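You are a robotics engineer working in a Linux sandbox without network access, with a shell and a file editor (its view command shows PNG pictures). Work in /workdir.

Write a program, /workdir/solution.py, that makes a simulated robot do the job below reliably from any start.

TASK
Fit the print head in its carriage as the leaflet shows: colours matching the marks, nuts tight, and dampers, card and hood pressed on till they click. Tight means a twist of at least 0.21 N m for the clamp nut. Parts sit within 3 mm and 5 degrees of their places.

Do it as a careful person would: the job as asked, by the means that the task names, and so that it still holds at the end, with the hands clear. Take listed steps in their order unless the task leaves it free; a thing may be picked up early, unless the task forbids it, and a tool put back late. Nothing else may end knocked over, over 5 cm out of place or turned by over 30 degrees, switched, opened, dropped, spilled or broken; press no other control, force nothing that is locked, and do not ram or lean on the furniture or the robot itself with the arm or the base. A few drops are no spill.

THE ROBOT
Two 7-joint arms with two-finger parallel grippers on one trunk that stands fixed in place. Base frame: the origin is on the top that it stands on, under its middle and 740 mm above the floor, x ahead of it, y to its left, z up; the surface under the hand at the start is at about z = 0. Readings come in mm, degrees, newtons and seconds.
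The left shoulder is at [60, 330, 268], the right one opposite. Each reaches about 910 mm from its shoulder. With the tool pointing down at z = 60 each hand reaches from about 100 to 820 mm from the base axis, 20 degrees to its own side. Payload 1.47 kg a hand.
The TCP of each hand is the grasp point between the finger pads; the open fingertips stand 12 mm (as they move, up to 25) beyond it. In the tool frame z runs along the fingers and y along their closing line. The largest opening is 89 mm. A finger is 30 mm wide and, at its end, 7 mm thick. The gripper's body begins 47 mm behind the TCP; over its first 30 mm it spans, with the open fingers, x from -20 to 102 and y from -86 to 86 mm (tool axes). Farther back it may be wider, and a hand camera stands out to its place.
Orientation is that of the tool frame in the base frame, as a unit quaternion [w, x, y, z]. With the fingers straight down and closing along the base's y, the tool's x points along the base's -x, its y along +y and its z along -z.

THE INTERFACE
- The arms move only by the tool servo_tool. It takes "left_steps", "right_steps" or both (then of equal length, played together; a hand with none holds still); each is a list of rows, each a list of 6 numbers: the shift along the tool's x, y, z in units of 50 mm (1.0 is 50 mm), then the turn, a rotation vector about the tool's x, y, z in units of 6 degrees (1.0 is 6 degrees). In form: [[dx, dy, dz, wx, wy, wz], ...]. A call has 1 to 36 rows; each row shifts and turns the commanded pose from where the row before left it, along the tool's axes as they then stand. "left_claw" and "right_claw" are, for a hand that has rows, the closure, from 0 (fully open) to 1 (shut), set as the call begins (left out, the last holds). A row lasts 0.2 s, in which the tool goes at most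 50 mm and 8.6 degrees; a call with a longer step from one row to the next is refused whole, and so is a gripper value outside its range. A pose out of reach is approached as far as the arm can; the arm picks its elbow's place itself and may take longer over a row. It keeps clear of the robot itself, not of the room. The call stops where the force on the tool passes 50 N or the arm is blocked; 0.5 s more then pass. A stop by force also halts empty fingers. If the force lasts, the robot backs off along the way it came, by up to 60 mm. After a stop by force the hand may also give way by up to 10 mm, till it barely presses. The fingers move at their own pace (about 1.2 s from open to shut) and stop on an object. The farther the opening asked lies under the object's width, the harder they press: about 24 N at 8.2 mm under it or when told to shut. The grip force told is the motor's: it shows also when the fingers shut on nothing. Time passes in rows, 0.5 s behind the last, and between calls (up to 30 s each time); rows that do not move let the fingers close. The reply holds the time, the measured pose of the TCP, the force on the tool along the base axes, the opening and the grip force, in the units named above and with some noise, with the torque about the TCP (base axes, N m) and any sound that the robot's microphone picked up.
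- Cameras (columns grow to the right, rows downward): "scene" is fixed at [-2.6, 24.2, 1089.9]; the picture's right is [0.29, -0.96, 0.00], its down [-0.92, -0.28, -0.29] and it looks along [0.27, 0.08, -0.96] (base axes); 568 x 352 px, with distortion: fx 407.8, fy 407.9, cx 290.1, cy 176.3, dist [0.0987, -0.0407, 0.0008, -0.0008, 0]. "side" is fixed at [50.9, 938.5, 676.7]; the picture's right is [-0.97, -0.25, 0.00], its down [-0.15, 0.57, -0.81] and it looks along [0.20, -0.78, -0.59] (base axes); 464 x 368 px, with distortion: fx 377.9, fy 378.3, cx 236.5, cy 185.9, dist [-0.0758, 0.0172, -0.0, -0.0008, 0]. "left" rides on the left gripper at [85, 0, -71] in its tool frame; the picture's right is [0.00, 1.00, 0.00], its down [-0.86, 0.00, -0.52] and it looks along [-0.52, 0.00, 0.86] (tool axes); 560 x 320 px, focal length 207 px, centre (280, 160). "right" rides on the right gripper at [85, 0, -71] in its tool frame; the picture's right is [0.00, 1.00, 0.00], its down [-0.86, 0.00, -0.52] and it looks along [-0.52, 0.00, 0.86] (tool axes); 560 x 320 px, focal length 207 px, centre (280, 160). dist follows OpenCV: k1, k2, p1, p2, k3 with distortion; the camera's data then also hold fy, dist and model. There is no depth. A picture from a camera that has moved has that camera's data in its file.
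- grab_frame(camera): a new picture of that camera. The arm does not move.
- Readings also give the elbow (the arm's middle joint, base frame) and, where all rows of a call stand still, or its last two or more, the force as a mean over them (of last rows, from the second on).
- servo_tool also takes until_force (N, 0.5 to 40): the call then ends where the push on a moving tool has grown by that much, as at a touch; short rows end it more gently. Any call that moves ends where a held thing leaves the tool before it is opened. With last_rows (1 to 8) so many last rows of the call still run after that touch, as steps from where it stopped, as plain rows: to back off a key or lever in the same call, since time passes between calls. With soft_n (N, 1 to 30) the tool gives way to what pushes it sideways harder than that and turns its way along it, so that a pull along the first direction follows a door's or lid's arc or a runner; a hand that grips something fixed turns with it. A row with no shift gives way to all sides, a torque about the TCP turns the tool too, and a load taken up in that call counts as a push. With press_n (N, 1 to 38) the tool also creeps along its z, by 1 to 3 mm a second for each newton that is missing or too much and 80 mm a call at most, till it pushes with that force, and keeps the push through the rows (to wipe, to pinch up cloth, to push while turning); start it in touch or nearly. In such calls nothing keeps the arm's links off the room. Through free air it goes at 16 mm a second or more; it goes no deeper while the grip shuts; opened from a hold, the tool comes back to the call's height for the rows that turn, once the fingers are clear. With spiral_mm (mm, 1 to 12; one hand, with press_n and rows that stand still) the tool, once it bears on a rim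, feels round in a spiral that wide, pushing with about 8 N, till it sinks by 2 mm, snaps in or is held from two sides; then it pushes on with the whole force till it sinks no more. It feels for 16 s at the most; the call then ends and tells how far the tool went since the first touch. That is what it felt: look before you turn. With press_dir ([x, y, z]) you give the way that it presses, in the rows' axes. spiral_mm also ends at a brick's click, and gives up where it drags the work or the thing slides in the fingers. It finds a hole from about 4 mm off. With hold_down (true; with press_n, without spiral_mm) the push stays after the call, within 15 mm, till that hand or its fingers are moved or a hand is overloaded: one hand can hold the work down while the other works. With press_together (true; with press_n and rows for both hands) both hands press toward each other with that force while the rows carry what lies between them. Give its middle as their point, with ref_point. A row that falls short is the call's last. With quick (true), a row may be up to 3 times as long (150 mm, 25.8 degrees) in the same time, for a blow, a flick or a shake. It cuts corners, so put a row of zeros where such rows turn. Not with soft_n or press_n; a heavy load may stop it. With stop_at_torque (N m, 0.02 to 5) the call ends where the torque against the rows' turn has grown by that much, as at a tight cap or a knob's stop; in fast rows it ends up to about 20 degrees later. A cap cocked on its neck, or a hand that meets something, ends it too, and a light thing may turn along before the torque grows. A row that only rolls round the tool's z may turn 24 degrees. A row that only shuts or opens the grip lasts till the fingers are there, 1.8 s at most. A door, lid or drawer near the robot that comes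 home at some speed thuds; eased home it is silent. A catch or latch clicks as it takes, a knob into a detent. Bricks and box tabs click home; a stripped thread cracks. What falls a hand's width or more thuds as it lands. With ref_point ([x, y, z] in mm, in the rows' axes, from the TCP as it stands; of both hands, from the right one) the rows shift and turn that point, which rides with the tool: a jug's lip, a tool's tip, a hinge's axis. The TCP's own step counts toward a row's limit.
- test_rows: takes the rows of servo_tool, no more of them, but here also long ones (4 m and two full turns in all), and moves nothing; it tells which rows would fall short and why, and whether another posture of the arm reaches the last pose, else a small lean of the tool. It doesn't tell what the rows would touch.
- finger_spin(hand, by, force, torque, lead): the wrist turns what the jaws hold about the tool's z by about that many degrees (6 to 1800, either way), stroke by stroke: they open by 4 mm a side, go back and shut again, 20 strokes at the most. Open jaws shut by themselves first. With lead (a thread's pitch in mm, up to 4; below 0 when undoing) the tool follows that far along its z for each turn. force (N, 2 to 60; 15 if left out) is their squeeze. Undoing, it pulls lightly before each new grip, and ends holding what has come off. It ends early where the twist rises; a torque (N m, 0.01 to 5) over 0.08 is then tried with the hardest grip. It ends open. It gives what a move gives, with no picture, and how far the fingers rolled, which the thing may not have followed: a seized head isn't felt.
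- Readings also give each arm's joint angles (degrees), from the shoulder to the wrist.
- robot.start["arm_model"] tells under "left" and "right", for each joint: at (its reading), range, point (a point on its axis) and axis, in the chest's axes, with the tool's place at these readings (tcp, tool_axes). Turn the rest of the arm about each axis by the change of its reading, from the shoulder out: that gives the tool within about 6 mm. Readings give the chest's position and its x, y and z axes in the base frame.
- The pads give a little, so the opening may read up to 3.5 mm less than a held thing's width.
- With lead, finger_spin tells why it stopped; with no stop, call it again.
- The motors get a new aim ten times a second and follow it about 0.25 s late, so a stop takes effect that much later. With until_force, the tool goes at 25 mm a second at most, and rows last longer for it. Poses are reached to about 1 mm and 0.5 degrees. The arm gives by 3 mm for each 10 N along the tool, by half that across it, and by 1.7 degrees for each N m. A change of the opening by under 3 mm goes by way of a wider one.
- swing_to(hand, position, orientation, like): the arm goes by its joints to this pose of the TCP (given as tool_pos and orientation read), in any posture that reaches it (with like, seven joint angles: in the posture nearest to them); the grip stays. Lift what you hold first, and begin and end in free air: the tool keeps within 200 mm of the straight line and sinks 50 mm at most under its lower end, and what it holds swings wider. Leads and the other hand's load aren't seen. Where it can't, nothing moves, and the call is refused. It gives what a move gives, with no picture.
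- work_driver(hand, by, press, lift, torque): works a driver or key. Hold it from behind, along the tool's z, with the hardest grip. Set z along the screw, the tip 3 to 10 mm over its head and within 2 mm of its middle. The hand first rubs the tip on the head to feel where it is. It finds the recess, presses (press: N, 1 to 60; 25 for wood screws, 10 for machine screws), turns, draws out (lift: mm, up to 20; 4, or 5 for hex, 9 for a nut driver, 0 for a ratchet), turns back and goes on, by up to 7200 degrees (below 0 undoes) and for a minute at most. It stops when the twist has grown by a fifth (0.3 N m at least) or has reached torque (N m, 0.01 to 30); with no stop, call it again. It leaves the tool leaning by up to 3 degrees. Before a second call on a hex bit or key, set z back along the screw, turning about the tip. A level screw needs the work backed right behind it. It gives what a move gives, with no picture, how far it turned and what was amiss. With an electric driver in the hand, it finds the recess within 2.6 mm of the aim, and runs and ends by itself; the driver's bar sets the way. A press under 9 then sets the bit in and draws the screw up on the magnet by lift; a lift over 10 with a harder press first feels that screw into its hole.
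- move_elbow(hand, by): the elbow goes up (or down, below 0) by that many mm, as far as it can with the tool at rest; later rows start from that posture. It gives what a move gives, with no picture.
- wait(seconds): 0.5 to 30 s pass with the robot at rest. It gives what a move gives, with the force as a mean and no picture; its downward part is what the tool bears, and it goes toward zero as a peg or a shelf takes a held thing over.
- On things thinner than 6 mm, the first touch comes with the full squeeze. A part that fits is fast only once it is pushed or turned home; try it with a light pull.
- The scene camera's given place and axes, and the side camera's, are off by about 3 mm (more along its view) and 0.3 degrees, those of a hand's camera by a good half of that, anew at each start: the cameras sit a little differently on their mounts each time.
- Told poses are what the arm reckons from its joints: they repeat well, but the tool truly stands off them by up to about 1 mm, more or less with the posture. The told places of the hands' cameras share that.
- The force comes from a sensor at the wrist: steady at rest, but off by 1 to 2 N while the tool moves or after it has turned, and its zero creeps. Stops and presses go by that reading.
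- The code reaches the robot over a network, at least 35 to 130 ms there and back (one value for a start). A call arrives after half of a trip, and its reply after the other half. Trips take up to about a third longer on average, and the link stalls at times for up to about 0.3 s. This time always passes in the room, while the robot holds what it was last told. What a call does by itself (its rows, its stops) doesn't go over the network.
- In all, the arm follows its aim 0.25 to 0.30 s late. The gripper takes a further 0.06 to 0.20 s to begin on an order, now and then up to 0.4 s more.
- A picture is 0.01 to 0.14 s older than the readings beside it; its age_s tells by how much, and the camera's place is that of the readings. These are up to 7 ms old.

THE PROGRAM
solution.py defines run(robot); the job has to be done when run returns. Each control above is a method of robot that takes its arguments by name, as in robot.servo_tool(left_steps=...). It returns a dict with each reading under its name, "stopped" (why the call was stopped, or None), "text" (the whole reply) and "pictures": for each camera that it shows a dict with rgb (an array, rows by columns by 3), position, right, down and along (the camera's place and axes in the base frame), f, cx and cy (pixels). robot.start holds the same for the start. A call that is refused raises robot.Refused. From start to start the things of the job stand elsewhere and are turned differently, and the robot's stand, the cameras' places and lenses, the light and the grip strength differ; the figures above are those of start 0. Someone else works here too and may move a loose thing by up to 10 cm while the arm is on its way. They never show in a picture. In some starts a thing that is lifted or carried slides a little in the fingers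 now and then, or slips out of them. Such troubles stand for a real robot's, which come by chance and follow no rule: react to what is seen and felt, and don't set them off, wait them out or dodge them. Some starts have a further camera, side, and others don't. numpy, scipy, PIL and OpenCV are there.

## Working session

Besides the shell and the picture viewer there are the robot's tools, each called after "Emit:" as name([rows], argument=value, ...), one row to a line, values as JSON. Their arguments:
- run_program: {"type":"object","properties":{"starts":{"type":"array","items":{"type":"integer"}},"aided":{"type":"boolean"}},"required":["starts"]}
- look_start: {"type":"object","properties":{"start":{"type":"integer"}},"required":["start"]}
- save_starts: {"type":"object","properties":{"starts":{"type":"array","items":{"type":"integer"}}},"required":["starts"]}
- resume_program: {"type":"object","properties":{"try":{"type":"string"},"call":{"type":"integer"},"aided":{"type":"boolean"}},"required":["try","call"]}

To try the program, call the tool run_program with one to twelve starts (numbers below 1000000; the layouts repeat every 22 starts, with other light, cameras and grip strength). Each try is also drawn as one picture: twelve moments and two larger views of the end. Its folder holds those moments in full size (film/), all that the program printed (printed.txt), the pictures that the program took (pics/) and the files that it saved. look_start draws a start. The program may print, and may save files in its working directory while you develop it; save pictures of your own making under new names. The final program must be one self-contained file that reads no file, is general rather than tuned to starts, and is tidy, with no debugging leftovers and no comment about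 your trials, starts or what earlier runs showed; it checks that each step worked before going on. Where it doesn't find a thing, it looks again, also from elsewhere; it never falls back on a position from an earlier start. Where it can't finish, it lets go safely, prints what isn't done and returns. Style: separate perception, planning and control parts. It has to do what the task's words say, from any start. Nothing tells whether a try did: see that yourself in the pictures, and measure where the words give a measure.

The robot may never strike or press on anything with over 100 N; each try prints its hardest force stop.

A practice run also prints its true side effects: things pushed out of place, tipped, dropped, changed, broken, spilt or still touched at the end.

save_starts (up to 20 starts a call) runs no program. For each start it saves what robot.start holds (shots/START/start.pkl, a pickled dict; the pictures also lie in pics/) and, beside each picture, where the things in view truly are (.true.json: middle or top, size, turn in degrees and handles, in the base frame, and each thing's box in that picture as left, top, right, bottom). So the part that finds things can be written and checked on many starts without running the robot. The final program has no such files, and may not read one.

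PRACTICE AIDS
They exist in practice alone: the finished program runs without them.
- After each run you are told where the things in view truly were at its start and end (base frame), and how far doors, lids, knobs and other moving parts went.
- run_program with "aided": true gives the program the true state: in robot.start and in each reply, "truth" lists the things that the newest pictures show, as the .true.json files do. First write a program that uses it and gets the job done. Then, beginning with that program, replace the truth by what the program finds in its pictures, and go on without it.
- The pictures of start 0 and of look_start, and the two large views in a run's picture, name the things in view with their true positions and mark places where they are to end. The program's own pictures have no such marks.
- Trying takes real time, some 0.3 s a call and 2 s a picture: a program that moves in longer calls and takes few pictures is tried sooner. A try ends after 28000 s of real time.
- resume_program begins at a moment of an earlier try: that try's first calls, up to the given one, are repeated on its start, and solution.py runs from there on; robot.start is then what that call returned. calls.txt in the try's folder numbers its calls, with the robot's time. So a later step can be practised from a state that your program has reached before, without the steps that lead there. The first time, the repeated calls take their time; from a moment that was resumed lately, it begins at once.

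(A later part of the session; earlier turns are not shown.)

Emit:
run_program(starts=[0,1,2,4,6,7,8,11,13,15,16,17], aided=true)

```text
start 0: the program ran to its end; ended at 43 s after 43 calls; force stops 0; side effects: none; picture: runs/006_start0/film.png
truly, at the start (base frame, mm): print head middle [212.0, 418.0, 17.0], turned 77.0 degrees; clamp frame middle [463.0, 281.0, 7.0], turned -81.0 degrees; clamp nut middle [197.0, 96.0, 10.0], turned -7.0 degrees; clamp nut middle [454.0, -87.0, 10.0], turned 122.0 degrees; black damper middle [252.0, 146.0, 20.0], turned -139.0 degrees; cyan damper middle [498.0, -191.0, 20.0], turned -12.0 degrees; magenta damper middle [444.0, 65.0, 20.0], turned -96.0 degrees; yellow damper middle [147.0, 260.0, 20.0], turned -108.0 degrees; white damper middle [434.0, -251.0, 20.0], turned 48.0 degrees; driver card middle [470.0, -19.0, 23.0], turned 8.0 degrees; damper hood middle [389.0, 517.0, 19.0], turned 92.0 degrees; print head leaflet middle [642.0, 110.0, 133.0], turned -93.0 degrees; peg board middle [365.0, -55.0, 8.0], turned -90.0 degrees
truly, at the end (base frame, mm): print head middle [212.0, 418.0, 17.0], turned 77.0 degrees; clamp frame middle [463.0, 281.0, 7.0], turned -81.0 degrees; clamp nut middle [197.0, 96.0, 10.0], turned -7.0 degrees; clamp nut middle [454.0, -87.0, 10.0], turned 122.0 degrees; black damper middle [252.0, 146.0, 20.0], turned -139.0 degrees; cyan damper middle [498.0, -191.0, 20.0], turned -12.0 degrees; magenta damper middle [444.0, 65.0, 20.0], turned -96.0 degrees; yellow damper middle [147.0, 260.0, 20.0], turned -108.0 degrees; white damper middle [434.0, -251.0, 20.0], turned 48.0 degrees; driver card middle [470.0, -19.0, 23.0], turned 8.0 degrees; damper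 hood middle [389.0, 517.0, 19.0], turned 92.0 degrees; peg board middle [365.0, -55.0, 8.0], turned -90.0 degrees
ng right [ 232.1 -575.7  330. ] [231.7, -576.0, 330.2] [-55.  -53.2   0.  147.7   0.   65.5  -0. ] [-55.2, -53.2, -0.1, 147.6, 0.2, 65.6, -0.2] 3.5 None
swing left [145.4  11.2 330. ] [145.4, 11.3, 329.7] [ 75.  -46.4   0.  144.6   0.   61.8  -0. ] [72.9, -46.5, 1.5, 144.7, 1.6, 61.6, -1.3] 3.6 None
swing left [366.4  72.9 330. ] [366.9, 73.6, 330.2] [ 40.  -38.7   0.  145.9  -0.   41.8  -0. ] [40.7, -38.7, -0.7, 145.8, -0.3, 42.0, 0.0] 1.6 None
swing left [460. 330. 330.] [460.2, 330.2, 330.1] [ -0.  -38.7   0.  145.9  -0.   41.8  -0. ] [0.2, -38.5, -0.3, 145.6, 0.2, 42.2, -0.5] 1.7 None
swing left [317.1 636.4 330. ] [317.4, 635.8, 329.6] [-50.  -38.7   0.  145.9  -0.   41.8  -0. ] [-48.9, -38.9, -0.9, 146.0, -0.8, 41.8, 0.7] 2.7 None
swing right [ 317.1 -636.4  330. ] [317.1, -636.5, 330.0] [-50.  -38.7   0.  145.9   0.   41.8   0. ] [-49.3, -38.6, -0.6, 145.7, -0.7, 42.1, 0.7] 1.5 None
swing right [ 460. -330.  330.] [460.0, -329.5, 329.8] [  0.  -38.7   0.  145.9   0.   41.8   0. ] [-0.1, -38.6, 0.2, 145.7, 0.0, 42.1, 0.0] 2.3 None
swing right [366.4 -72.9 330. ] [366.5, -72.4, 329.8] [ 40.  -38.7   0.  145.9  -0.   41.8   0. ] [40.2, -38.6, -0.1, 145.8, -0.4, 41.9, 0.3] 1.8 None
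swing right [145.4 -11.2 330. ] [144.9, -11.6, 329.7] [ 75.  -46.4   0.  144.6   0.   61.8  -0. ] [73.2, -46.5, 1.5, 144.7, 1.0, 61.8, -0.8] 1.6 None
swing right [ 400 -300  330] [400.2, -300.7, 329.9] [  5.  -26.8   0.  125.7   0.   81.1  95. ] [5.0, -26.9, -0.2, 125.8, 0.1, 80.9, 94.7] 2.9 None
T 27.58023738861084
0 [-0.1  0.2  0.2] [ 0.08 -0.24  0.32] 25.9
0 [0.  0.2 0.2] [ 0.08 -0.24  0.32] 26.8
0 [0.  0.2 0.2] [ 0.08 -0.24  0.32] 27.6
0.3 [0.  0.5 0.2] [ 0.08 -0.24  0.32] 28.4
0.3 [0.  0.8 0.2] [ 0.08 -0.24  0.32] 29.3
0.3 [0.  1.1 0.2] [ 0.08 -0.24  0.32] 30.1
0.3 [ 0.1  0.2 -0.1] [ 0.08 -0.24 -0.16] 30.9
-0.3 [ 0.1  0.1 -0.1] [ 0.16 -0.16 -0.08] 31.8
-0.3 [-0.1  1.1 -0.1] [ 0.16 -0.16 -0.08] 32.6
-0.3 [-0.1  0.7 -0.1] [ 0.16 -0.16 -0.08] 33.4
-0.3 [-0.1  0.4 -0.1] [ 0.16 -0.16 -0.08] 34.3
0 [-0.1  0.4 -0.1] [ 0.16 -0.16 -0.08] 35.1
0 [-0.1  0.4 -0.1] [ 0.16 -0.16 -0.08] 35.9
2 [-0.7  0.7 -0.1] [ 0.16 -0.16 -0.08] 36.8
0 [-0.8  0.8 -0.2] [ 0.16 -0.16 -0.08] 37.6
-2 [-0.2  0.4 -0.4] [ 0.16 -0.16 -0.08] 38.5
0 [-0.2  0.3 -0.4] [ 0.16 -0.16 -0.08] 39.3
10 [-0.6  0.1 -0.2] [ 0.24 -0.24 -0.16] 40.2
0 [-0.5  0.3 -0.2] [ 0.08 -0.24 -0.16] 41.0
-10 [-0.3  0.8 -0.3] [ 0.08 -0.24 -0.16] 41.9
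0 [-0.3  0.6 -0.3] [ 0.08 -0.24 -0.16] 42.7
T 43.310808420181274
cpu 0.03513669967651367

start 1: the program ran to its end; ended at 23 s after 22 calls; force stops 1, the hardest at 64 N; side effects: none; picture: runs/006_start1/film.png
truly, at the start (base frame, mm): print head middle [134.0, -159.0, 17.0], turned -104.0 degrees; clamp frame middle [173.0, 62.0, 7.0], turned -143.0 degrees; clamp nut middle [684.0, -495.0, 10.0], turned 96.0 degrees; clamp nut middle [271.0, -216.0, 10.0], turned 125.0 degrees; black damper middle [461.0, -93.0, 20.0], turned 167.0 degrees; cyan damper middle [419.0, -409.0, 20.0], turned -72.0 degrees; magenta damper middle [533.0, -419.0, 7.0], turned 32.0 degrees; yellow damper middle [568.0, -183.0, 20.0], turned -150.0 degrees; white damper middle [606.0, -290.0, 20.0], turned 41.0 degrees; driver card middle [570.0, -505.0, 23.0], turned -32.0 degrees; damper hood middle [250.0, -19.0, 19.0], turned -155.0 degrees; print head leaflet middle [633.0, -16.0, 133.0], turned -42.0 degrees; peg board middle [571.0, -363.0, 8.0], turned -48.0 degrees
truly, at the end (base frame, mm): print head middle [134.0, -159.0, 17.0], turned -104.0 degrees; clamp frame middle [173.0, 62.0, 7.0], turned -143.0 degrees; clamp nut middle [684.0, -495.0, 10.0], turned 96.0 degrees; clamp nut middle [271.0, -216.0, 10.0], turned 125.0 degrees; black damper middle [461.0, -93.0, 20.0], turned 167.0 degrees; cyan damper middle [419.0, -409.0, 20.0], turned -72.0 degrees; magenta damper middle [533.0, -419.0, 7.0], turned 32.0 degrees; yellow damper middle [568.0, -183.0, 20.0], turned -150.0 degrees; white damper middle [606.0, -290.0, 20.0], turned 41.0 degrees; driver card middle [570.0, -505.0, 23.0], turned -32.0 degrees; damper hood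 middle [250.0, -19.0, 19.0], turned -155.0 degrees; peg board middle [571.0, -363.0, 8.0], turned -48.0 degrees; print head leaflet middle [633.0, -16.0, 133.0], turned -42.0 degrees
swing right [ 232.1 -575.7  330. ] [231.7, -575.4, 330.0] [-55.  -53.2   0.  147.7   0.   65.5  -0. ] [-55.1, -53.5, 0.0, 147.9, 0.1, 65.5, -0.1] 3.6 None
swing left [145.4  11.2 330. ] [145.3, 11.4, 329.8] [ 75.  -46.4   0.  144.6   0.   61.8  -0. ] [73.3, -46.5, 1.1, 144.7, 1.4, 61.8, -1.2] 3.4 None
swing left [366.4  72.9 330. ] [365.9, 72.5, 329.7] [ 40.  -38.7   0.  145.9  -0.   41.8  -0. ] [40.6, -38.6, -0.4, 145.7, -0.5, 42.2, 0.5] 1.5 None
swing left [460. 330. 330.] [459.4, 326.3, 328.8] [ -0.  -38.7   0.  145.9  -0.   41.8  -0. ] [0.1, -38.9, 0.5, 146.2, -0.1, 41.6, 0.2] 1.6 None
swing left [317.1 636.4 330. ] [455.6, 334.9, 328.9] [-50.  -38.7   0.  145.9  -0.   41.8  -0. ] [-3.9, -39.9, 4.3, 146.8, -1.8, 41.9, 2.9] 1.1 stopped (left hand): the force on the tool passed its limit at 64 N (the readings are from after the stop); the commanded pose is now the measured one
swing right [ 317.1 -636.4  330. ] [317.2, -636.6, 329.6] [-50.  -38.7   0.  145.9   0.   41.8   0. ] [-51.5, -38.4, 1.3, 145.5, 1.2, 42.4, -1.0] 1.3 None
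swing right [ 460. -330.  330.] [460.2, -329.5, 329.7] [  0.  -38.7   0.  145.9   0.   41.8   0. ] [-0.1, -38.5, 0.2, 145.7, -0.1, 42.0, 0.0] 1.9 None
swing right [366.4 -72.9 330. ] [366.5, -72.3, 329.8] [ 40.  -38.7   0.  145.9  -0.   41.8   0. ] [40.2, -38.9, -0.1, 146.2, -0.4, 41.4, 0.4] 1.7 None
swing right [145.4 -11.2 330. ] [144.7, -11.3, 330.6] [ 75.  -46.4   0.  144.6   0.   61.8  -0. ] [73.4, -46.5, 1.3, 144.6, 1.2, 61.9, -1.1] 1.5 None
swing right [ 400 -300  330] [399.8, -300.3, 330.1] [  5.  -26.8   0.  125.7   0.   81.1  95. ] [5.0, -26.9, 0.0, 125.7, -0.1, 81.1, 95.1] 2.7 None
T 27.201480865478516
T 27.201491355895996
cpu 0.03541874885559082

start 2: the program ran to its end; ended at 24 s after 22 calls; force stops 1, the hardest at 63 N; side effects: none; picture: runs/006_start2/film.png
truly, at the start (base frame, mm): print head middle [132.0, -135.0, 17.0], turned 57.0 degrees; clamp frame middle [181.0, 143.0, 7.0], turned -112.0 degrees; clamp nut middle [763.0, -354.0, 10.0], turned 156.0 degrees; clamp nut middle [323.0, -286.0, 10.0], turned -114.0 degrees; black damper middle [515.0, -286.0, 20.0], turned 136.0 degrees; cyan damper middle [471.0, -111.0, 20.0], turned 38.0 degrees; magenta damper middle [540.0, -310.0, 7.0], turned 46.0 degrees; yellow damper middle [563.0, -295.0, 20.0], turned 46.0 degrees; white damper middle [576.0, -387.0, 15.0], turned 117.0 degrees; driver card middle [549.0, -171.0, 23.0], turned 38.0 degrees; damper hood middle [350.0, 93.0, 19.0], turned -143.0 degrees; print head leaflet middle [658.0, -22.0, 133.0], turned -44.0 degrees; peg board middle [530.0, -429.0, 8.0], turned -63.0 degrees
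truly, at the end (base frame, mm): print head middle [132.0, -135.0, 17.0], turned 57.0 degrees; clamp frame middle [181.0, 143.0, 7.0], turned -112.0 degrees; clamp nut middle [763.0, -354.0, 10.0], turned 156.0 degrees; clamp nut middle [323.0, -286.0, 10.0], turned -114.0 degrees; black damper middle [515.0, -286.0, 20.0], turned 136.0 degrees; cyan damper middle [471.0, -111.0, 20.0], turned 38.0 degrees; magenta damper middle [540.0, -310.0, 7.0], turned 46.0 degrees; yellow damper middle [563.0, -295.0, 20.0], turned 46.0 degrees; white damper middle [576.0, -387.0, 15.0], turned 117.0 degrees; driver card middle [549.0, -171.0, 23.0], turned 38.0 degrees; damper hood middle [350.0, 93.0, 19.0], turned -143.0 degrees; peg board middle [530.0, -429.0, 8.0], turned -63.0 degrees; print head leaflet middle [658.0, -22.0, 133.0], turned -44.0 degrees
swing right [ 232.1 -575.7  330. ] [231.8, -575.8, 330.1] [-55.  -53.2   0.  147.7   0.   65.5  -0. ] [-55.1, -53.2, -0.1, 147.7, 0.2, 65.6, -0.2] 3.8 None
swing left [145.4  11.2 330. ] [145.6, 11.3, 330.0] [ 75.  -46.4   0.  144.6   0.   61.8  -0. ] [73.2, -46.2, 1.3, 144.4, 1.2, 62.0, -0.9] 3.5 None
swing left [366.4  72.9 330. ] [366.6, 73.1, 330.3] [ 40.  -38.7   0.  145.9  -0.   41.8  -0. ] [40.8, -38.8, -0.9, 145.9, -0.4, 41.8, 0.2] 1.6 None
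swing left [460. 330. 330.] [459.1, 326.7, 329.0] [ -0.  -38.7   0.  145.9  -0.   41.8  -0. ] [0.2, -38.9, 0.4, 146.1, -0.3, 41.8, 0.5] 1.8 None
swing left [317.1 636.4 330. ] [455.0, 337.6, 329.1] [-50.  -38.7   0.  145.9  -0.   41.8  -0. ] [-4.8, -40.3, 4.9, 147.3, -2.1, 41.3, 3.7] 1.2 stopped (left hand): the force on the tool passed its limit at 63 N (the readings are from after the stop); the commanded pose is now the measured one
swing right [ 317.1 -636.4  330. ] [317.4, -636.6, 329.1] [-50.  -38.7   0.  145.9   0.   41.8   0. ] [-51.4, -38.6, 1.1, 145.8, 1.4, 41.9, -0.9] 1.4 None
swing right [ 460. -330.  330.] [459.9, -329.6, 330.4] [  0.  -38.7   0.  145.9   0.   41.8   0. ] [-0.1, -38.8, 0.3, 145.9, -0.1, 41.9, 0.3] 2.2 None
swing right [366.4 -72.9 330. ] [366.0, -72.5, 330.1] [ 40.  -38.7   0.  145.9  -0.   41.8   0. ] [40.2, -38.8, 0.0, 145.9, -0.4, 41.8, 0.6] 1.7 None
swing right [145.4 -11.2 330. ] [145.1, -11.3, 329.8] [ 75.  -46.4   0.  144.6   0.   61.8  -0. ] [73.3, -46.5, 1.3, 144.6, 1.1, 61.8, -0.9] 1.6 None
swing right [ 400 -300  330] [400.1, -300.8, 330.1] [  5.  -26.8   0.  125.7   0.   81.1  95. ] [5.1, -26.8, -0.1, 125.7, -0.1, 81.1, 95.2] 2.9 None
T 30.68081021308899
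T 30.680821180343628
cpu 0.030000686645507812

start 4: the program ran to its end; ended at 24 s after 22 calls; force stops 0; side effects: none; picture: runs/006_start4/film.png
truly, at the start (base frame, mm): print head middle [193.0, 406.0, 17.0], turned 148.0 degrees; clamp frame middle [338.0, 469.0, 7.0], turned -108.0 degrees; clamp nut middle [277.0, -181.0, 10.0], turned -139.0 degrees; clamp nut middle [439.0, 0.0, 10.0], turned -19.0 degrees; black damper middle [382.0, 80.0, 20.0], turned 71.0 degrees; cyan damper middle [179.0, 175.0, 20.0], turned -84.0 degrees; magenta damper middle [194.0, 35.0, 20.0], turned 75.0 degrees; yellow damper middle [469.0, 202.0, 20.0], turned 124.0 degrees; white damper middle [469.0, 63.0, 20.0], turned 169.0 degrees; driver card middle [480.0, -78.0, 23.0], turned -115.0 degrees; damper hood middle [542.0, 428.0, 19.0], turned -169.0 degrees; print head leaflet middle [629.0, 53.0, 133.0], turned -91.0 degrees; peg board middle [365.0, -55.0, 8.0], turned -90.0 degrees
truly, at the end (base frame, mm): print head middle [193.0, 406.0, 17.0], turned 148.0 degrees; clamp frame middle [338.0, 469.0, 7.0], turned -108.0 degrees; clamp nut middle [277.0, -181.0, 10.0], turned -139.0 degrees; clamp nut middle [439.0, 0.0, 10.0], turned -19.0 degrees; black damper middle [382.0, 80.0, 20.0], turned 71.0 degrees; cyan damper middle [179.0, 175.0, 20.0], turned -84.0 degrees; magenta damper middle [194.0, 35.0, 20.0], turned 75.0 degrees; yellow damper middle [469.0, 202.0, 20.0], turned 124.0 degrees; white damper middle [469.0, 63.0, 20.0], turned 169.0 degrees; driver card middle [480.0, -78.0, 23.0], turned -115.0 degrees; damper hood middle [542.0, 428.0, 19.0], turned -169.0 degrees; peg board middle [365.0, -55.0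, 8.0], turned -90.0 degrees
swing right [ 232.1 -575.7  330. ] [231.8, -575.8, 330.3] [-55.  -53.2   0.  147.7   0.   65.5  -0. ] [-55.0, -53.3, 0.0, 147.7, 0.0, 65.5, 0.1] 3.4 None
swing left [145.4  11.2 330. ] [145.2, 10.9, 330.3] [ 75.  -46.4   0.  144.6   0.   61.8  -0. ] [73.1, -46.4, 1.4, 144.6, 1.4, 61.7, -1.1] 3.8 None
swing left [366.4  72.9 330. ] [366.8, 73.5, 329.9] [ 40.  -38.7   0.  145.9  -0.   41.8  -0. ] [40.8, -38.6, -0.9, 145.8, -0.3, 42.1, -0.1] 1.5 None
swing left [460. 330. 330.] [460.1, 330.5, 329.6] [ -0.  -38.7   0.  145.9  -0.   41.8  -0. ] [-0.1, -38.8, -0.1, 146.1, 0.3, 41.6, -0.6] 1.8 None
swing left [317.1 636.4 330. ] [317.9, 635.8, 329.9] [-50.  -38.7   0.  145.9  -0.   41.8  -0. ] [-49.0, -38.8, -0.8, 146.1, -0.6, 41.6, 0.6] 2.6 None
swing right [ 317.1 -636.4  330. ] [317.4, -636.1, 329.7] [-50.  -38.7   0.  145.9   0.   41.8   0. ] [-49.4, -38.4, -0.4, 145.5, -0.7, 42.4, 0.8] 1.4 None
swing right [ 460. -330.  330.] [460.1, -330.1, 329.7] [  0.  -38.7   0.  145.9   0.   41.8   0. ] [0.1, -38.8, -0.1, 145.9, -0.1, 41.8, 0.1] 2.1 None
swing right [366.4 -72.9 330. ] [366.1, -72.4, 329.5] [ 40.  -38.7   0.  145.9  -0.   41.8   0. ] [40.4, -38.8, -0.2, 146.1, -0.4, 41.6, 0.5] 1.7 None
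swing right [145.4 -11.2 330. ] [145.2, -11.2, 330.3] [ 75.  -46.4   0.  144.6   0.   61.8  -0. ] [73.2, -46.6, 1.5, 144.7, 1.2, 61.6, -0.9] 1.6 None
swing right [ 400 -300  330] [400.3, -300.6, 330.1] [  5.  -26.8   0.  125.7   0.   81.1  95. ] [5.1, -26.9, -0.2, 125.8, 0.0, 80.9, 95.0] 2.8 None
T 26.912322998046875
T 26.912338972091675
cpu 0.036453962326049805

start 6: the program ran to its end; ended at 23 s after 22 calls; force stops 4, the hardest at 60 N; side effects: none; picture: runs/006_start6/film.png
truly, at the start (base frame, mm): print head middle [282.0, 357.0, 17.0], turned 53.0 degrees; clamp frame middle [543.0, 387.0, 7.0], turned -130.0 degrees; clamp nut middle [396.0, 105.0, 10.0], turned 93.0 degrees; clamp nut middle [137.0, 212.0, 10.0], turned 69.0 degrees; black damper middle [270.0, -150.0, 20.0], turned -123.0 degrees; cyan damper middle [183.0, -83.0, 20.0], turned -96.0 degrees; magenta damper middle [59.0, -149.0, 20.0], turned -61.0 degrees; yellow damper middle [211.0, 284.0, 20.0], turned 14.0 degrees; white damper middle [328.0, 20.0, 20.0], turned 154.0 degrees; driver card middle [258.0, -20.0, 23.0], turned -152.0 degrees; damper hood middle [653.0, 318.0, 19.0], turned 53.0 degrees; print head leaflet middle [521.0, 13.0, 133.0], turned -131.0 degrees; peg board middle [148.0, -14.0, 8.0], turned -135.0 degrees
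truly, at the end (base frame, mm): print head middle [282.0, 357.0, 17.0], turned 53.0 degrees; clamp frame middle [543.0, 387.0, 7.0], turned -130.0 degrees; clamp nut middle [396.0, 105.0, 10.0], turned 93.0 degrees; clamp nut middle [137.0, 212.0, 10.0], turned 69.0 degrees; black damper middle [270.0, -150.0, 20.0], turned -123.0 degrees; cyan damper middle [183.0, -83.0, 20.0], turned -96.0 degrees; magenta damper middle [59.0, -149.0, 20.0], turned -61.0 degrees; yellow damper middle [211.0, 284.0, 20.0], turned 14.0 degrees; white damper middle [328.0, 20.0, 20.0], turned 154.0 degrees; driver card middle [258.0, -20.0, 23.0], turned -152.0 degrees; damper hood middle [653.0, 318.0, 19.0], turned 53.0 degrees; print head leaflet middle [521.0, 13.0, 133.0], turned -131.0 degrees
swing right [ 232.1 -575.7  330. ] [425.1, -284.3, 376.6] [-55.  -53.2   0.  147.7   0.   65.5  -0. ] [8.9, -26.7, -1.2, 119.8, -0.9, 79.6, -92.3] 2.1 stopped (right hand): the force on the tool passed its limit at 50 N (the readings are from after the stop); the commanded pose is now the measured one
swing left [145.4  11.2 330. ] [145.0, 11.6, 329.7] [ 75.  -46.4   0.  144.6   0.   61.8  -0. ] [73.2, -46.7, 1.4, 144.9, 1.4, 61.6, -1.2] 3.7 None
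swing left [366.4  72.9 330. ] [366.7, 73.4, 329.9] [ 40.  -38.7   0.  145.9  -0.   41.8  -0. ] [40.5, -38.8, -0.7, 145.9, 0.1, 41.9, -0.2] 1.6 None
swing left [460. 330. 330.] [460.6, 330.7, 330.1] [ -0.  -38.7   0.  145.9  -0.   41.8  -0. ] [0.1, -38.7, -0.2, 146.0, 0.1, 41.6, -0.5] 1.7 None
swing left [317.1 636.4 330. ] [318.1, 635.7, 329.9] [-50.  -38.7   0.  145.9  -0.   41.8  -0. ] [-48.9, -38.7, -0.8, 145.8, -0.8, 41.9, 0.8] 2.6 None
swing right [ 317.1 -636.4  330. ] [427.9, -282.2, 372.4] [-50.  -38.7   0.  145.9   0.   41.8   0. ] [7.9, -28.8, 2.1, 123.2, -4.3, 75.5, -85.8] 1.4 stopped (right hand): the force on the tool passed its limit at 60 N (the readings are from after the stop); the commanded pose is now the measured one
swing right [ 460. -330.  330.] [436.9, -264.9, 362.5] [  0.  -38.7   0.  145.9   0.   41.8   0. ] [6.7, -32.2, 6.7, 129.8, -6.8, 65.7, -62.1] 1.8 stopped (right hand): the force on the tool passed its limit at 57 N (the readings are from after the stop); the commanded pose is now the measured one
swing right [366.4 -72.9 330. ] [366.4, -72.6, 329.6] [ 40.  -38.7   0.  145.9  -0.   41.8   0. ] [40.5, -38.7, -0.3, 145.9, -0.6, 41.7, 0.3] 2.2 None
swing right [145.4 -11.2 330. ] [145.1, -11.2, 329.9] [ 75.  -46.4   0.  144.6   0.   61.8  -0. ] [73.1, -46.5, 1.5, 144.7, 1.4, 61.7, -1.1] 1.5 None
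swing right [ 400 -300  330] [392.3, -257.5, 329.2] [  5.  -26.8   0.  125.7   0.   81.1  95. ] [9.7, -28.3, 4.2, 127.3, -2.2, 79.5, 92.4] 2.7 stopped (right hand): the force on the tool passed its limit at 50 N (the readings are from after the stop); the commanded pose is now the measured one
T 27.375404357910156
T 27.375415563583374
cpu 0.03245663642883301

start 7: the program ran to its end; ended at 25 s after 22 calls; force stops 0; side effects: none; picture: runs/006_start7/film.png
truly, at the start (base frame, mm): print head middle [220.0, 384.0, 17.0], turned 53.0 degrees; clamp frame middle [255.0, 622.0, 7.0], turned 112.0 degrees; clamp nut middle [213.0, 247.0, 10.0], turned 111.0 degrees; clamp nut middle [233.0, 193.0, 10.0], turned 25.0 degrees; black damper middle [230.0, 61.0, 20.0], turned 167.0 degrees; cyan damper middle [453.0, 379.0, 20.0], turned 116.0 degrees; magenta damper middle [511.0, -211.0, 20.0], turned 97.0 degrees; yellow damper middle [453.0, 95.0, 7.0], turned 161.0 degrees; white damper middle [485.0, 75.0, 20.0], turned -103.0 degrees; driver card middle [181.0, 100.0, 23.0], turned -128.0 degrees; damper hood middle [468.0, 481.0, 19.0], turned -60.0 degrees; peg board middle [365.0, -55.0, 8.0], turned -90.0 degrees; print head leaflet middle [638.0, 96.0, 133.0], turned -86.0 degrees
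truly, at the end (base frame, mm): print head middle [220.0, 384.0, 17.0], turned 53.0 degrees; clamp frame middle [255.0, 622.0, 7.0], turned 112.0 degrees; clamp nut middle [213.0, 247.0, 10.0], turned 111.0 degrees; clamp nut middle [233.0, 193.0, 10.0], turned 25.0 degrees; black damper middle [230.0, 61.0, 20.0], turned 167.0 degrees; cyan damper middle [453.0, 379.0, 20.0], turned 116.0 degrees; magenta damper middle [511.0, -211.0, 20.0], turned 97.0 degrees; yellow damper middle [453.0, 95.0, 7.0], turned 161.0 degrees; white damper middle [485.0, 75.0, 20.0], turned -103.0 degrees; driver card middle [181.0, 100.0, 23.0], turned -128.0 degrees; damper hood middle [468.0, 481.0, 19.0], turned -60.0 degrees; peg board middle [365.0, -55.0, 8.0], turned -90.0 degrees
swing right [ 232.1 -575.7  330. ] [231.7, -575.5, 329.6] [-55.  -53.2   0.  147.7   0.   65.5  -0. ] [-55.0, -53.4, 0.1, 147.8, -0.2, 65.5, 0.3] 3.4 None
swing left [145.4  11.2 330. ] [145.7, 11.3, 329.9] [ 75.  -46.4   0.  144.6   0.   61.8  -0. ] [73.2, -46.3, 1.3, 144.5, 1.3, 61.9, -1.0] 3.8 None
swing left [366.4  72.9 330. ] [366.8, 73.4, 329.4] [ 40.  -38.7   0.  145.9  -0.   41.8  -0. ] [40.7, -38.6, -0.6, 145.8, -0.6, 42.0, 0.2] 1.6 None
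swing left [460. 330. 330.] [460.0, 330.4, 329.8] [ -0.  -38.7   0.  145.9  -0.   41.8  -0. ] [0.0, -38.7, -0.1, 145.9, 0.0, 41.8, -0.1] 1.8 None
swing left [317.1 636.4 330. ] [316.6, 637.0, 329.7] [-50.  -38.7   0.  145.9  -0.   41.8  -0. ] [-49.0, -38.6, -1.0, 145.7, -0.7, 42.2, 0.3] 1.9 None
swing right [ 317.1 -636.4  330. ] [317.2, -636.2, 329.8] [-50.  -38.7   0.  145.9   0.   41.8   0. ] [-49.2, -38.6, -0.8, 145.7, -0.4, 42.2, 0.3] 1.5 None
swing right [ 460. -330.  330.] [459.9, -329.6, 330.2] [  0.  -38.7   0.  145.9   0.   41.8   0. ] [-0.3, -38.7, 0.4, 145.8, -0.1, 42.0, 0.2] 2.2 None
swing right [366.4 -72.9 330. ] [366.1, -72.2, 329.9] [ 40.  -38.7   0.  145.9  -0.   41.8   0. ] [40.3, -38.6, -0.1, 145.8, -0.3, 41.9, 0.6] 1.7 None
swing right [145.4 -11.2 330. ] [145.2, -11.3, 329.7] [ 75.  -46.4   0.  144.6   0.   61.8  -0. ] [73.1, -46.5, 1.4, 144.7, 1.4, 61.7, -1.1] 1.7 None
swing right [ 400 -300  330] [399.5, -300.4, 329.9] [  5.  -26.8   0.  125.7   0.   81.1  95. ] [5.5, -26.7, -0.4, 125.6, -0.1, 81.3, 95.1] 2.8 None
T 31.897616624832153
T 31.89762806892395
cpu 0.05909585952758789

start 8: the program ran to its end; ended at 39 s after 43 calls; force stops 4, the hardest at 68 N; side effects: none; picture: runs/006_start8/film.png
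truly, at the start (base frame, mm): print head middle [404.0, 511.0, 17.0], turned -82.0 degrees; clamp frame middle [526.0, 413.0, 7.0], turned -111.0 degrees; clamp nut middle [191.0, 217.0, 10.0], turned 103.0 degrees; clamp nut middle [194.0, 300.0, 10.0], turned -49.0 degrees; black damper middle [159.0, 114.0, 20.0], turned -129.0 degrees; cyan damper middle [89.0, 17.0, 20.0], turned 95.0 degrees; magenta damper middle [233.0, 87.0, 10.0], turned 45.0 degrees; yellow damper middle [174.0, -143.0, 20.0], turned -102.0 degrees; white damper middle [155.0, 256.0, 20.0], turned 90.0 degrees; driver card middle [263.0, -18.0, 23.0], turned 51.0 degrees; damper hood middle [611.0, 269.0, 19.0], turned -65.0 degrees; print head leaflet middle [472.0, -55.0, 133.0], turned -144.0 degrees; peg board middle [148.0, -14.0, 8.0], turned -135.0 degrees
truly, at the end (base frame, mm): print head middle [404.0, 511.0, 17.0], turned -82.0 degrees; clamp frame middle [526.0, 413.0, 7.0], turned -111.0 degrees; clamp nut middle [191.0, 217.0, 10.0], turned 103.0 degrees; clamp nut middle [194.0, 300.0, 10.0], turned -49.0 degrees; black damper middle [159.0, 114.0, 20.0], turned -129.0 degrees; cyan damper middle [89.0, 17.0, 20.0], turned 95.0 degrees; magenta damper middle [233.0, 87.0, 10.0], turned 45.0 degrees; yellow damper middle [174.0, -143.0, 20.0], turned -102.0 degrees; white damper middle [155.0, 256.0, 20.0], turned 90.0 degrees; driver card middle [263.0, -18.0, 23.0], turned 51.0 degrees; damper hood middle [611.0, 269.0, 19.0], turned -65.0 degrees; print head leaflet middle [472.0, -55.0, 133.0], turned -144.0 degrees
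t [460. 330. 330.] [459.5, 330.5, 329.7] [ -0.  -38.7   0.  145.9  -0.   41.8  -0. ] [0.2, -38.9, -0.3, 146.2, 0.2, 41.6, -0.3] 1.7 None
swing left [317.1 636.4 330. ] [316.9, 636.6, 329.8] [-50.  -38.7   0.  145.9  -0.   41.8  -0. ] [-48.9, -38.7, -1.1, 145.8, -0.5, 41.9, 0.5] 1.8 None
swing right [ 317.1 -636.4  330. ] [473.2, -238.2, 388.0] [-50.  -38.7   0.  145.9   0.   41.8   0. ] [4.7, -20.2, 11.0, 114.5, -7.0, 73.4, -71.9] 1.3 stopped (right hand): the force on the tool passed its limit at 68 N (the readings are from after the stop); the commanded pose is now the measured one
swing right [ 460. -330.  330.] [470.2, -229.3, 379.4] [  0.  -38.7   0.  145.9   0.   41.8   0. ] [3.0, -24.1, 13.6, 120.5, -6.6, 66.9, -53.7] 1.6 stopped (right hand): the force on the tool passed its limit at 50 N (the readings are from after the stop); the commanded pose is now the measured one
swing right [366.4 -72.9 330. ] [366.1, -72.6, 329.9] [ 40.  -38.7   0.  145.9  -0.   41.8   0. ] [40.3, -38.6, -0.1, 145.8, -0.5, 42.0, 0.5] 1.9 None
swing right [145.4 -11.2 330. ] [145.5, -10.9, 329.9] [ 75.  -46.4   0.  144.6   0.   61.8  -0. ] [73.2, -46.5, 1.3, 144.7, 1.2, 61.6, -0.9] 1.5 None
swing right [ 400 -300  330] [392.9, -259.9, 330.0] [  5.  -26.8   0.  125.7   0.   81.1  95. ] [8.9, -28.0, 5.2, 126.9, -3.0, 80.0, 94.5] 2.7 stopped (right hand): the force on the tool passed its limit at 60 N (the readings are from after the stop); the commanded pose is now the measured one
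T 25.752731561660767
0 [-0.1  2.  -0.4] [-3.82 -1.54 10.15] 22.7
0 [-0.1  2.1 -0.5] [-3.82 -1.54 10.15] 23.5
0 [-0.1  2.1 -0.5] [-3.82 -1.54 10.15] 24.3
0.3 [-0.1  2.4 -0.5] [-3.82 -1.54 10.15] 25.1
0.3 [-0.1  2.7 -0.5] [-3.82 -1.54 10.15] 25.9
0.3 [-0.3  2.7 -0.8] [-3.81 -1.54 10.22] 26.7
0.3 [-0.3  2.9 -0.8] [-4.06 -1.46 10.22] 27.5
-0.3 [-0.3  2.6 -0.8] [-4.06 -1.46 10.22] 28.3
-0.3 [-0.3  2.4 -0.7] [-3.9  -1.46 10.15] 29.1
-0.3 [-0.3  2.1 -0.7] [-3.9  -1.46 10.15] 29.9
-0.3 [-0.4  1.8 -0.7] [-3.9  -1.46 10.15] 30.7
0 [-0.4  1.8 -0.7] [-3.9  -1.46 10.15] 31.5
0 [-0.4  1.8 -0.7] [-3.82 -1.54 10.15] 32.3
2 [-0.5  3.5 -0.9] [-3.98 -1.38 10.22] 33.1
0 [-0.5  3.5 -0.9] [-3.98 -1.38 10.22] 34.0
-2 [-0.6  1.9 -1.2] [-3.73 -1.46 10.06] 34.8
0 [-0.6  2.1 -1.2] [-3.57 -1.46 10.06] 35.6
10 [-1.2  9.1 -3.1] [-5.11 -1.54 10.63] 36.4
0 [-1.2  8.7 -3.2] [-5.19 -1.62 10.63] 37.2
-10 [-0.3  1.4 -0.8] [-3.9  -1.62 10.15] 38.0
0 [-0.3  1.6 -0.7] [-3.73 -1.46 10.06] 38.8
T 40.51536846160889
cpu 0.03129124641418457

start 11: the program ran to its end; ended at 42 s after 43 calls; force stops 3, the hardest at 51 N; side effects: none; picture: runs/006_start11/film.png
truly, at the start (base frame, mm): print head middle [365.0, 289.0, 17.0], turned -12.0 degrees; clamp frame middle [173.0, 217.0, 7.0], turned 93.0 degrees; clamp nut middle [405.0, 17.0, 10.0], turned 127.0 degrees; clamp nut middle [379.0, -33.0, 10.0], turned -135.0 degrees; black damper middle [217.0, -117.0, 20.0], turned 40.0 degrees; cyan damper middle [169.0, 25.0, 20.0], turned -126.0 degrees; magenta damper middle [351.0, -82.0, 20.0], turned 154.0 degrees; yellow damper middle [95.0, 123.0, 20.0], turned -23.0 degrees; white damper middle [108.0, -2.0, 20.0], turned -142.0 degrees; driver card middle [-53.0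, -118.0, 23.0], turned 116.0 degrees; damper hood middle [556.0, 198.0, 19.0], turned 61.0 degrees; print head leaflet middle [502.0, -133.0, 133.0], turned -139.0 degrees
truly, at the end (base frame, mm): print head middle [365.0, 289.0, 17.0], turned -12.0 degrees; clamp frame middle [173.0, 217.0, 7.0], turned 93.0 degrees; clamp nut middle [405.0, 17.0, 10.0], turned 127.0 degrees; clamp nut middle [379.0, -33.0, 10.0], turned -135.0 degrees; black damper middle [217.0, -117.0, 20.0], turned 40.0 degrees; cyan damper middle [169.0, 25.0, 20.0], turned -126.0 degrees; magenta damper middle [351.0, -82.0, 20.0], turned 154.0 degrees; yellow damper middle [95.0, 123.0, 20.0], turned -23.0 degrees; white damper middle [108.0, -2.0, 20.0], turned -142.0 degrees; driver card middle [-53.0, -118.0, 23.0], turned 116.0 degrees; damper hood middle [556.0, 198.0, 19.0], turned 61.0 degrees; print head leaflet middle [502.0, -133.0, 133.0], turned -139.0 degrees
6 None
swing left [366.4  72.9 330. ] [366.5, 73.0, 329.6] [ 40.  -38.7   0.  145.9  -0.   41.8  -0. ] [40.7, -38.4, -0.7, 145.5, -0.5, 42.3, 0.3] 1.6 None
swing left [460. 330. 330.] [460.3, 330.1, 330.0] [ -0.  -38.7   0.  145.9  -0.   41.8  -0. ] [0.1, -38.6, -0.2, 145.7, 0.1, 42.1, -0.2] 1.8 None
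swing left [317.1 636.4 330. ] [317.2, 635.9, 330.2] [-50.  -38.7   0.  145.9  -0.   41.8  -0. ] [-48.9, -38.8, -0.9, 145.9, -1.1, 41.9, 0.8] 2.7 None
swing right [ 317.1 -636.4  330. ] [462.2, -311.6, 383.2] [-50.  -38.7   0.  145.9   0.   41.8   0. ] [-3.9, -23.3, 8.2, 117.3, -3.5, 74.7, -82.8] 1.4 stopped (right hand): the force on the tool passed its limit at 51 N (the readings are from after the stop); the commanded pose is now the measured one
swing right [ 460. -330.  330.] [463.9, -301.1, 371.7] [  0.  -38.7   0.  145.9   0.   41.8   0. ] [-2.6, -28.4, 8.8, 125.7, -4.5, 64.9, -58.2] 2.1 stopped (right hand): the force on the tool passed its limit at 50 N (the readings are from after the stop); the commanded pose is now the measured one
swing right [366.4 -72.9 330. ] [366.3, -72.9, 329.7] [ 40.  -38.7   0.  145.9  -0.   41.8   0. ] [40.3, -38.7, -0.3, 145.9, -0.3, 41.8, 0.3] 2.1 None
swing right [145.4 -11.2 330. ] [145.0, -11.3, 330.1] [ 75.  -46.4   0.  144.6   0.   61.8  -0. ] [73.2, -46.4, 1.6, 144.5, 0.9, 61.9, -0.7] 1.7 None
swing right [ 400 -300  330] [400.5, -300.1, 329.7] [  5.  -26.8   0.  125.7   0.   81.1  95. ] [5.1, -26.8, -0.1, 125.7, 0.1, 80.9, 95.0] 2.8 None
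T 28.30934166908264
0 [-0.1  0.   0. ] [ 0.08 -0.08  0.16] 24.6
0 [0. 0. 0.] [ 0.08 -0.08  0.16] 25.5
0 [0. 0. 0.] [ 0.08 -0.08  0.16] 26.3
0.3 [0.  0.3 0. ] [ 0.08 -0.08  0.16] 27.2
0.3 [0.  0.6 0. ] [ 0.08 -0.08  0.16] 28.1
0.3 [-0.1 -0.3  0. ] [ 0.08 -0.08  0.16] 29.0
0.3 [-0.1  0.1  0. ] [ 0.08 -0.08  0.16] 29.8
-0.3 [-0.1 -0.2  0. ] [ 0.08 -0.08  0.16] 30.7
-0.3 [-0.1 -0.5  0. ] [ 0.08 -0.08  0.16] 31.6
-0.3 [-0.1  0.5  0. ] [ 0.08 -0.08  0.16] 32.4
-0.3 [-0.1  0.1  0. ] [ 0.08 -0.08  0.16] 33.3
0 [-0.1  0.1  0. ] [ 0.08 -0.08  0.16] 34.2
0 [-0.1  0.1  0. ] [ 0.08 -0.08  0.16] 35.0
2 [-0.1 -0.2  0.1] [ 0.08 -0.08  0.16] 35.9
0 [-0.2 -0.1  0.1] [ 0.08 -0.08  0.16] 36.8
-2 [-0.2  0.3 -0.1] [ 0.08 -0.08  0.16] 37.6
0 [-0.2  0.2 -0.1] [ 0.08 -0.08  0.16] 38.5
10 [-0.9 -0.1 -0.2] [ 0.08 -0.24  0.16] 39.4
0 [-0.9  0.2 -0.3] [ 0.08 -0.08  0.16] 40.2
-10 [-1.  -0.2  0.8] [-0.   -0.16  0.16] 41.1
0 [-1.  -0.2  0.8] [ 0.08 -0.08  0.16] 42.0
T 42.56933808326721
cpu 0.032250165939331055

start 13: the program ran to its end; ended at 23 s after 22 calls; force stops 4, the hardest at 66 N; side effects: none; picture: runs/006_start13/film.png
truly, at the start (base frame, mm): print head middle [239.0, 389.0, 17.0], turned -78.0 degrees; clamp frame middle [604.0, 436.0, 7.0], turned 50.0 degrees; clamp nut middle [493.0, 183.0, 10.0], turned 107.0 degrees; clamp nut middle [176.0, 284.0, 10.0], turned -112.0 degrees; black damper middle [315.0, -4.0, 20.0], turned 153.0 degrees; cyan damper middle [313.0, 290.0, 9.0], turned 135.0 degrees; magenta damper middle [130.0, 194.0, 20.0], turned 126.0 degrees; yellow damper middle [273.0, 52.0, 10.0], turned 45.0 degrees; white damper middle [282.0, -69.0, 20.0], turned -131.0 degrees; driver card middle [41.0, 119.0, 23.0], turned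 27.0 degrees; damper hood middle [422.0, 510.0, 19.0], turned -137.0 degrees; print head leaflet middle [544.0, -9.0, 133.0], turned -138.0 degrees; peg board middle [148.0, -14.0, 8.0], turned -135.0 degrees
truly, at the end (base frame, mm): print head middle [239.0, 389.0, 17.0], turned -78.0 degrees; clamp frame middle [604.0, 436.0, 7.0], turned 50.0 degrees; clamp nut middle [493.0, 183.0, 10.0], turned 107.0 degrees; clamp nut middle [176.0, 284.0, 10.0], turned -112.0 degrees; black damper middle [315.0, -4.0, 20.0], turned 153.0 degrees; cyan damper middle [313.0, 290.0, 9.0], turned 135.0 degrees; magenta damper middle [130.0, 194.0, 20.0], turned 126.0 degrees; yellow damper middle [273.0, 52.0, 10.0], turned 45.0 degrees; white damper middle [282.0, -69.0, 20.0], turned -131.0 degrees; driver card middle [41.0, 119.0, 23.0], turned 27.0 degrees; damper hood middle [422.0, 510.0, 19.0], turned -137.0 degrees; print head leaflet middle [544.0, -9.0, 133.0], turned -138.0 degrees
swing right [ 232.1 -575.7  330. ] [458.3, -242.5, 396.0] [-55.  -53.2   0.  147.7   0.   65.5  -0. ] [4.0, -21.2, 10.7, 113.2, -4.9, 77.8, -69.0] 2.1 stopped (right hand): the force on the tool passed its limit at 66 N (the readings are from after the stop); the commanded pose is now the measured one
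swing left [145.4  11.2 330. ] [145.0, 11.4, 329.4] [ 75.  -46.4   0.  144.6   0.   61.8  -0. ] [73.2, -46.3, 1.3, 144.5, 1.3, 61.9, -1.2] 3.8 None
swing left [366.4  72.9 330. ] [366.5, 73.3, 329.6] [ 40.  -38.7   0.  145.9  -0.   41.8  -0. ] [40.5, -38.6, -0.5, 145.8, -0.4, 42.1, 0.2] 1.6 None
swing left [460. 330. 330.] [459.6, 330.7, 330.5] [ -0.  -38.7   0.  145.9  -0.   41.8  -0. ] [0.5, -39.0, -0.6, 146.1, 0.0, 41.6, -0.3] 1.7 None
swing left [317.1 636.4 330. ] [317.4, 636.0, 329.8] [-50.  -38.7   0.  145.9  -0.   41.8  -0. ] [-48.9, -38.6, -0.8, 145.7, -1.0, 42.1, 1.0] 2.7 None
swing right [ 317.1 -636.4  330. ] [459.8, -248.1, 390.2] [-50.  -38.7   0.  145.9   0.   41.8   0. ] [-2.2, -25.5, 17.1, 119.0, -7.6, 71.4, -60.1] 1.3 stopped (right hand): the force on the tool passed its limit at 61 N (the readings are from after the stop); the commanded pose is now the measured one
swing right [ 460. -330.  330.] [461.7, -240.5, 381.2] [  0.  -38.7   0.  145.9   0.   41.8   0. ] [0.2, -29.5, 15.8, 126.0, -8.0, 62.6, -42.6] 1.8 stopped (right hand): the force on the tool passed its limit at 51 N (the readings are from after the stop); the commanded pose is now the measured one
swing right [366.4 -72.9 330. ] [366.3, -72.9, 330.2] [ 40.  -38.7   0.  145.9  -0.   41.8   0. ] [40.5, -38.7, -0.3, 145.9, -0.8, 41.8, 0.6] 1.7 None
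swing right [145.4 -11.2 330. ] [144.9, -11.2, 329.8] [ 75.  -46.4   0.  144.6   0.   61.8  -0. ] [73.1, -46.6, 1.3, 144.8, 1.5, 61.6, -1.3] 1.6 None
swing right [ 400 -300  330] [391.3, -257.4, 329.2] [  5.  -26.8   0.  125.7   0.   81.1  95. ] [9.7, -28.3, 4.1, 127.3, -1.9, 79.7, 91.8] 2.8 stopped (right hand): the force on the tool passed its limit at 50 N (the readings are from after the stop); the commanded pose is now the measured one
T 29.707056760787964
T 29.707066774368286
cpu 0.0356292724609375

start 15: the program ran to its end; ended at 21 s after 22 calls; force stops 4, the hardest at 57 N; side effects: none; picture: runs/006_start15/film.png
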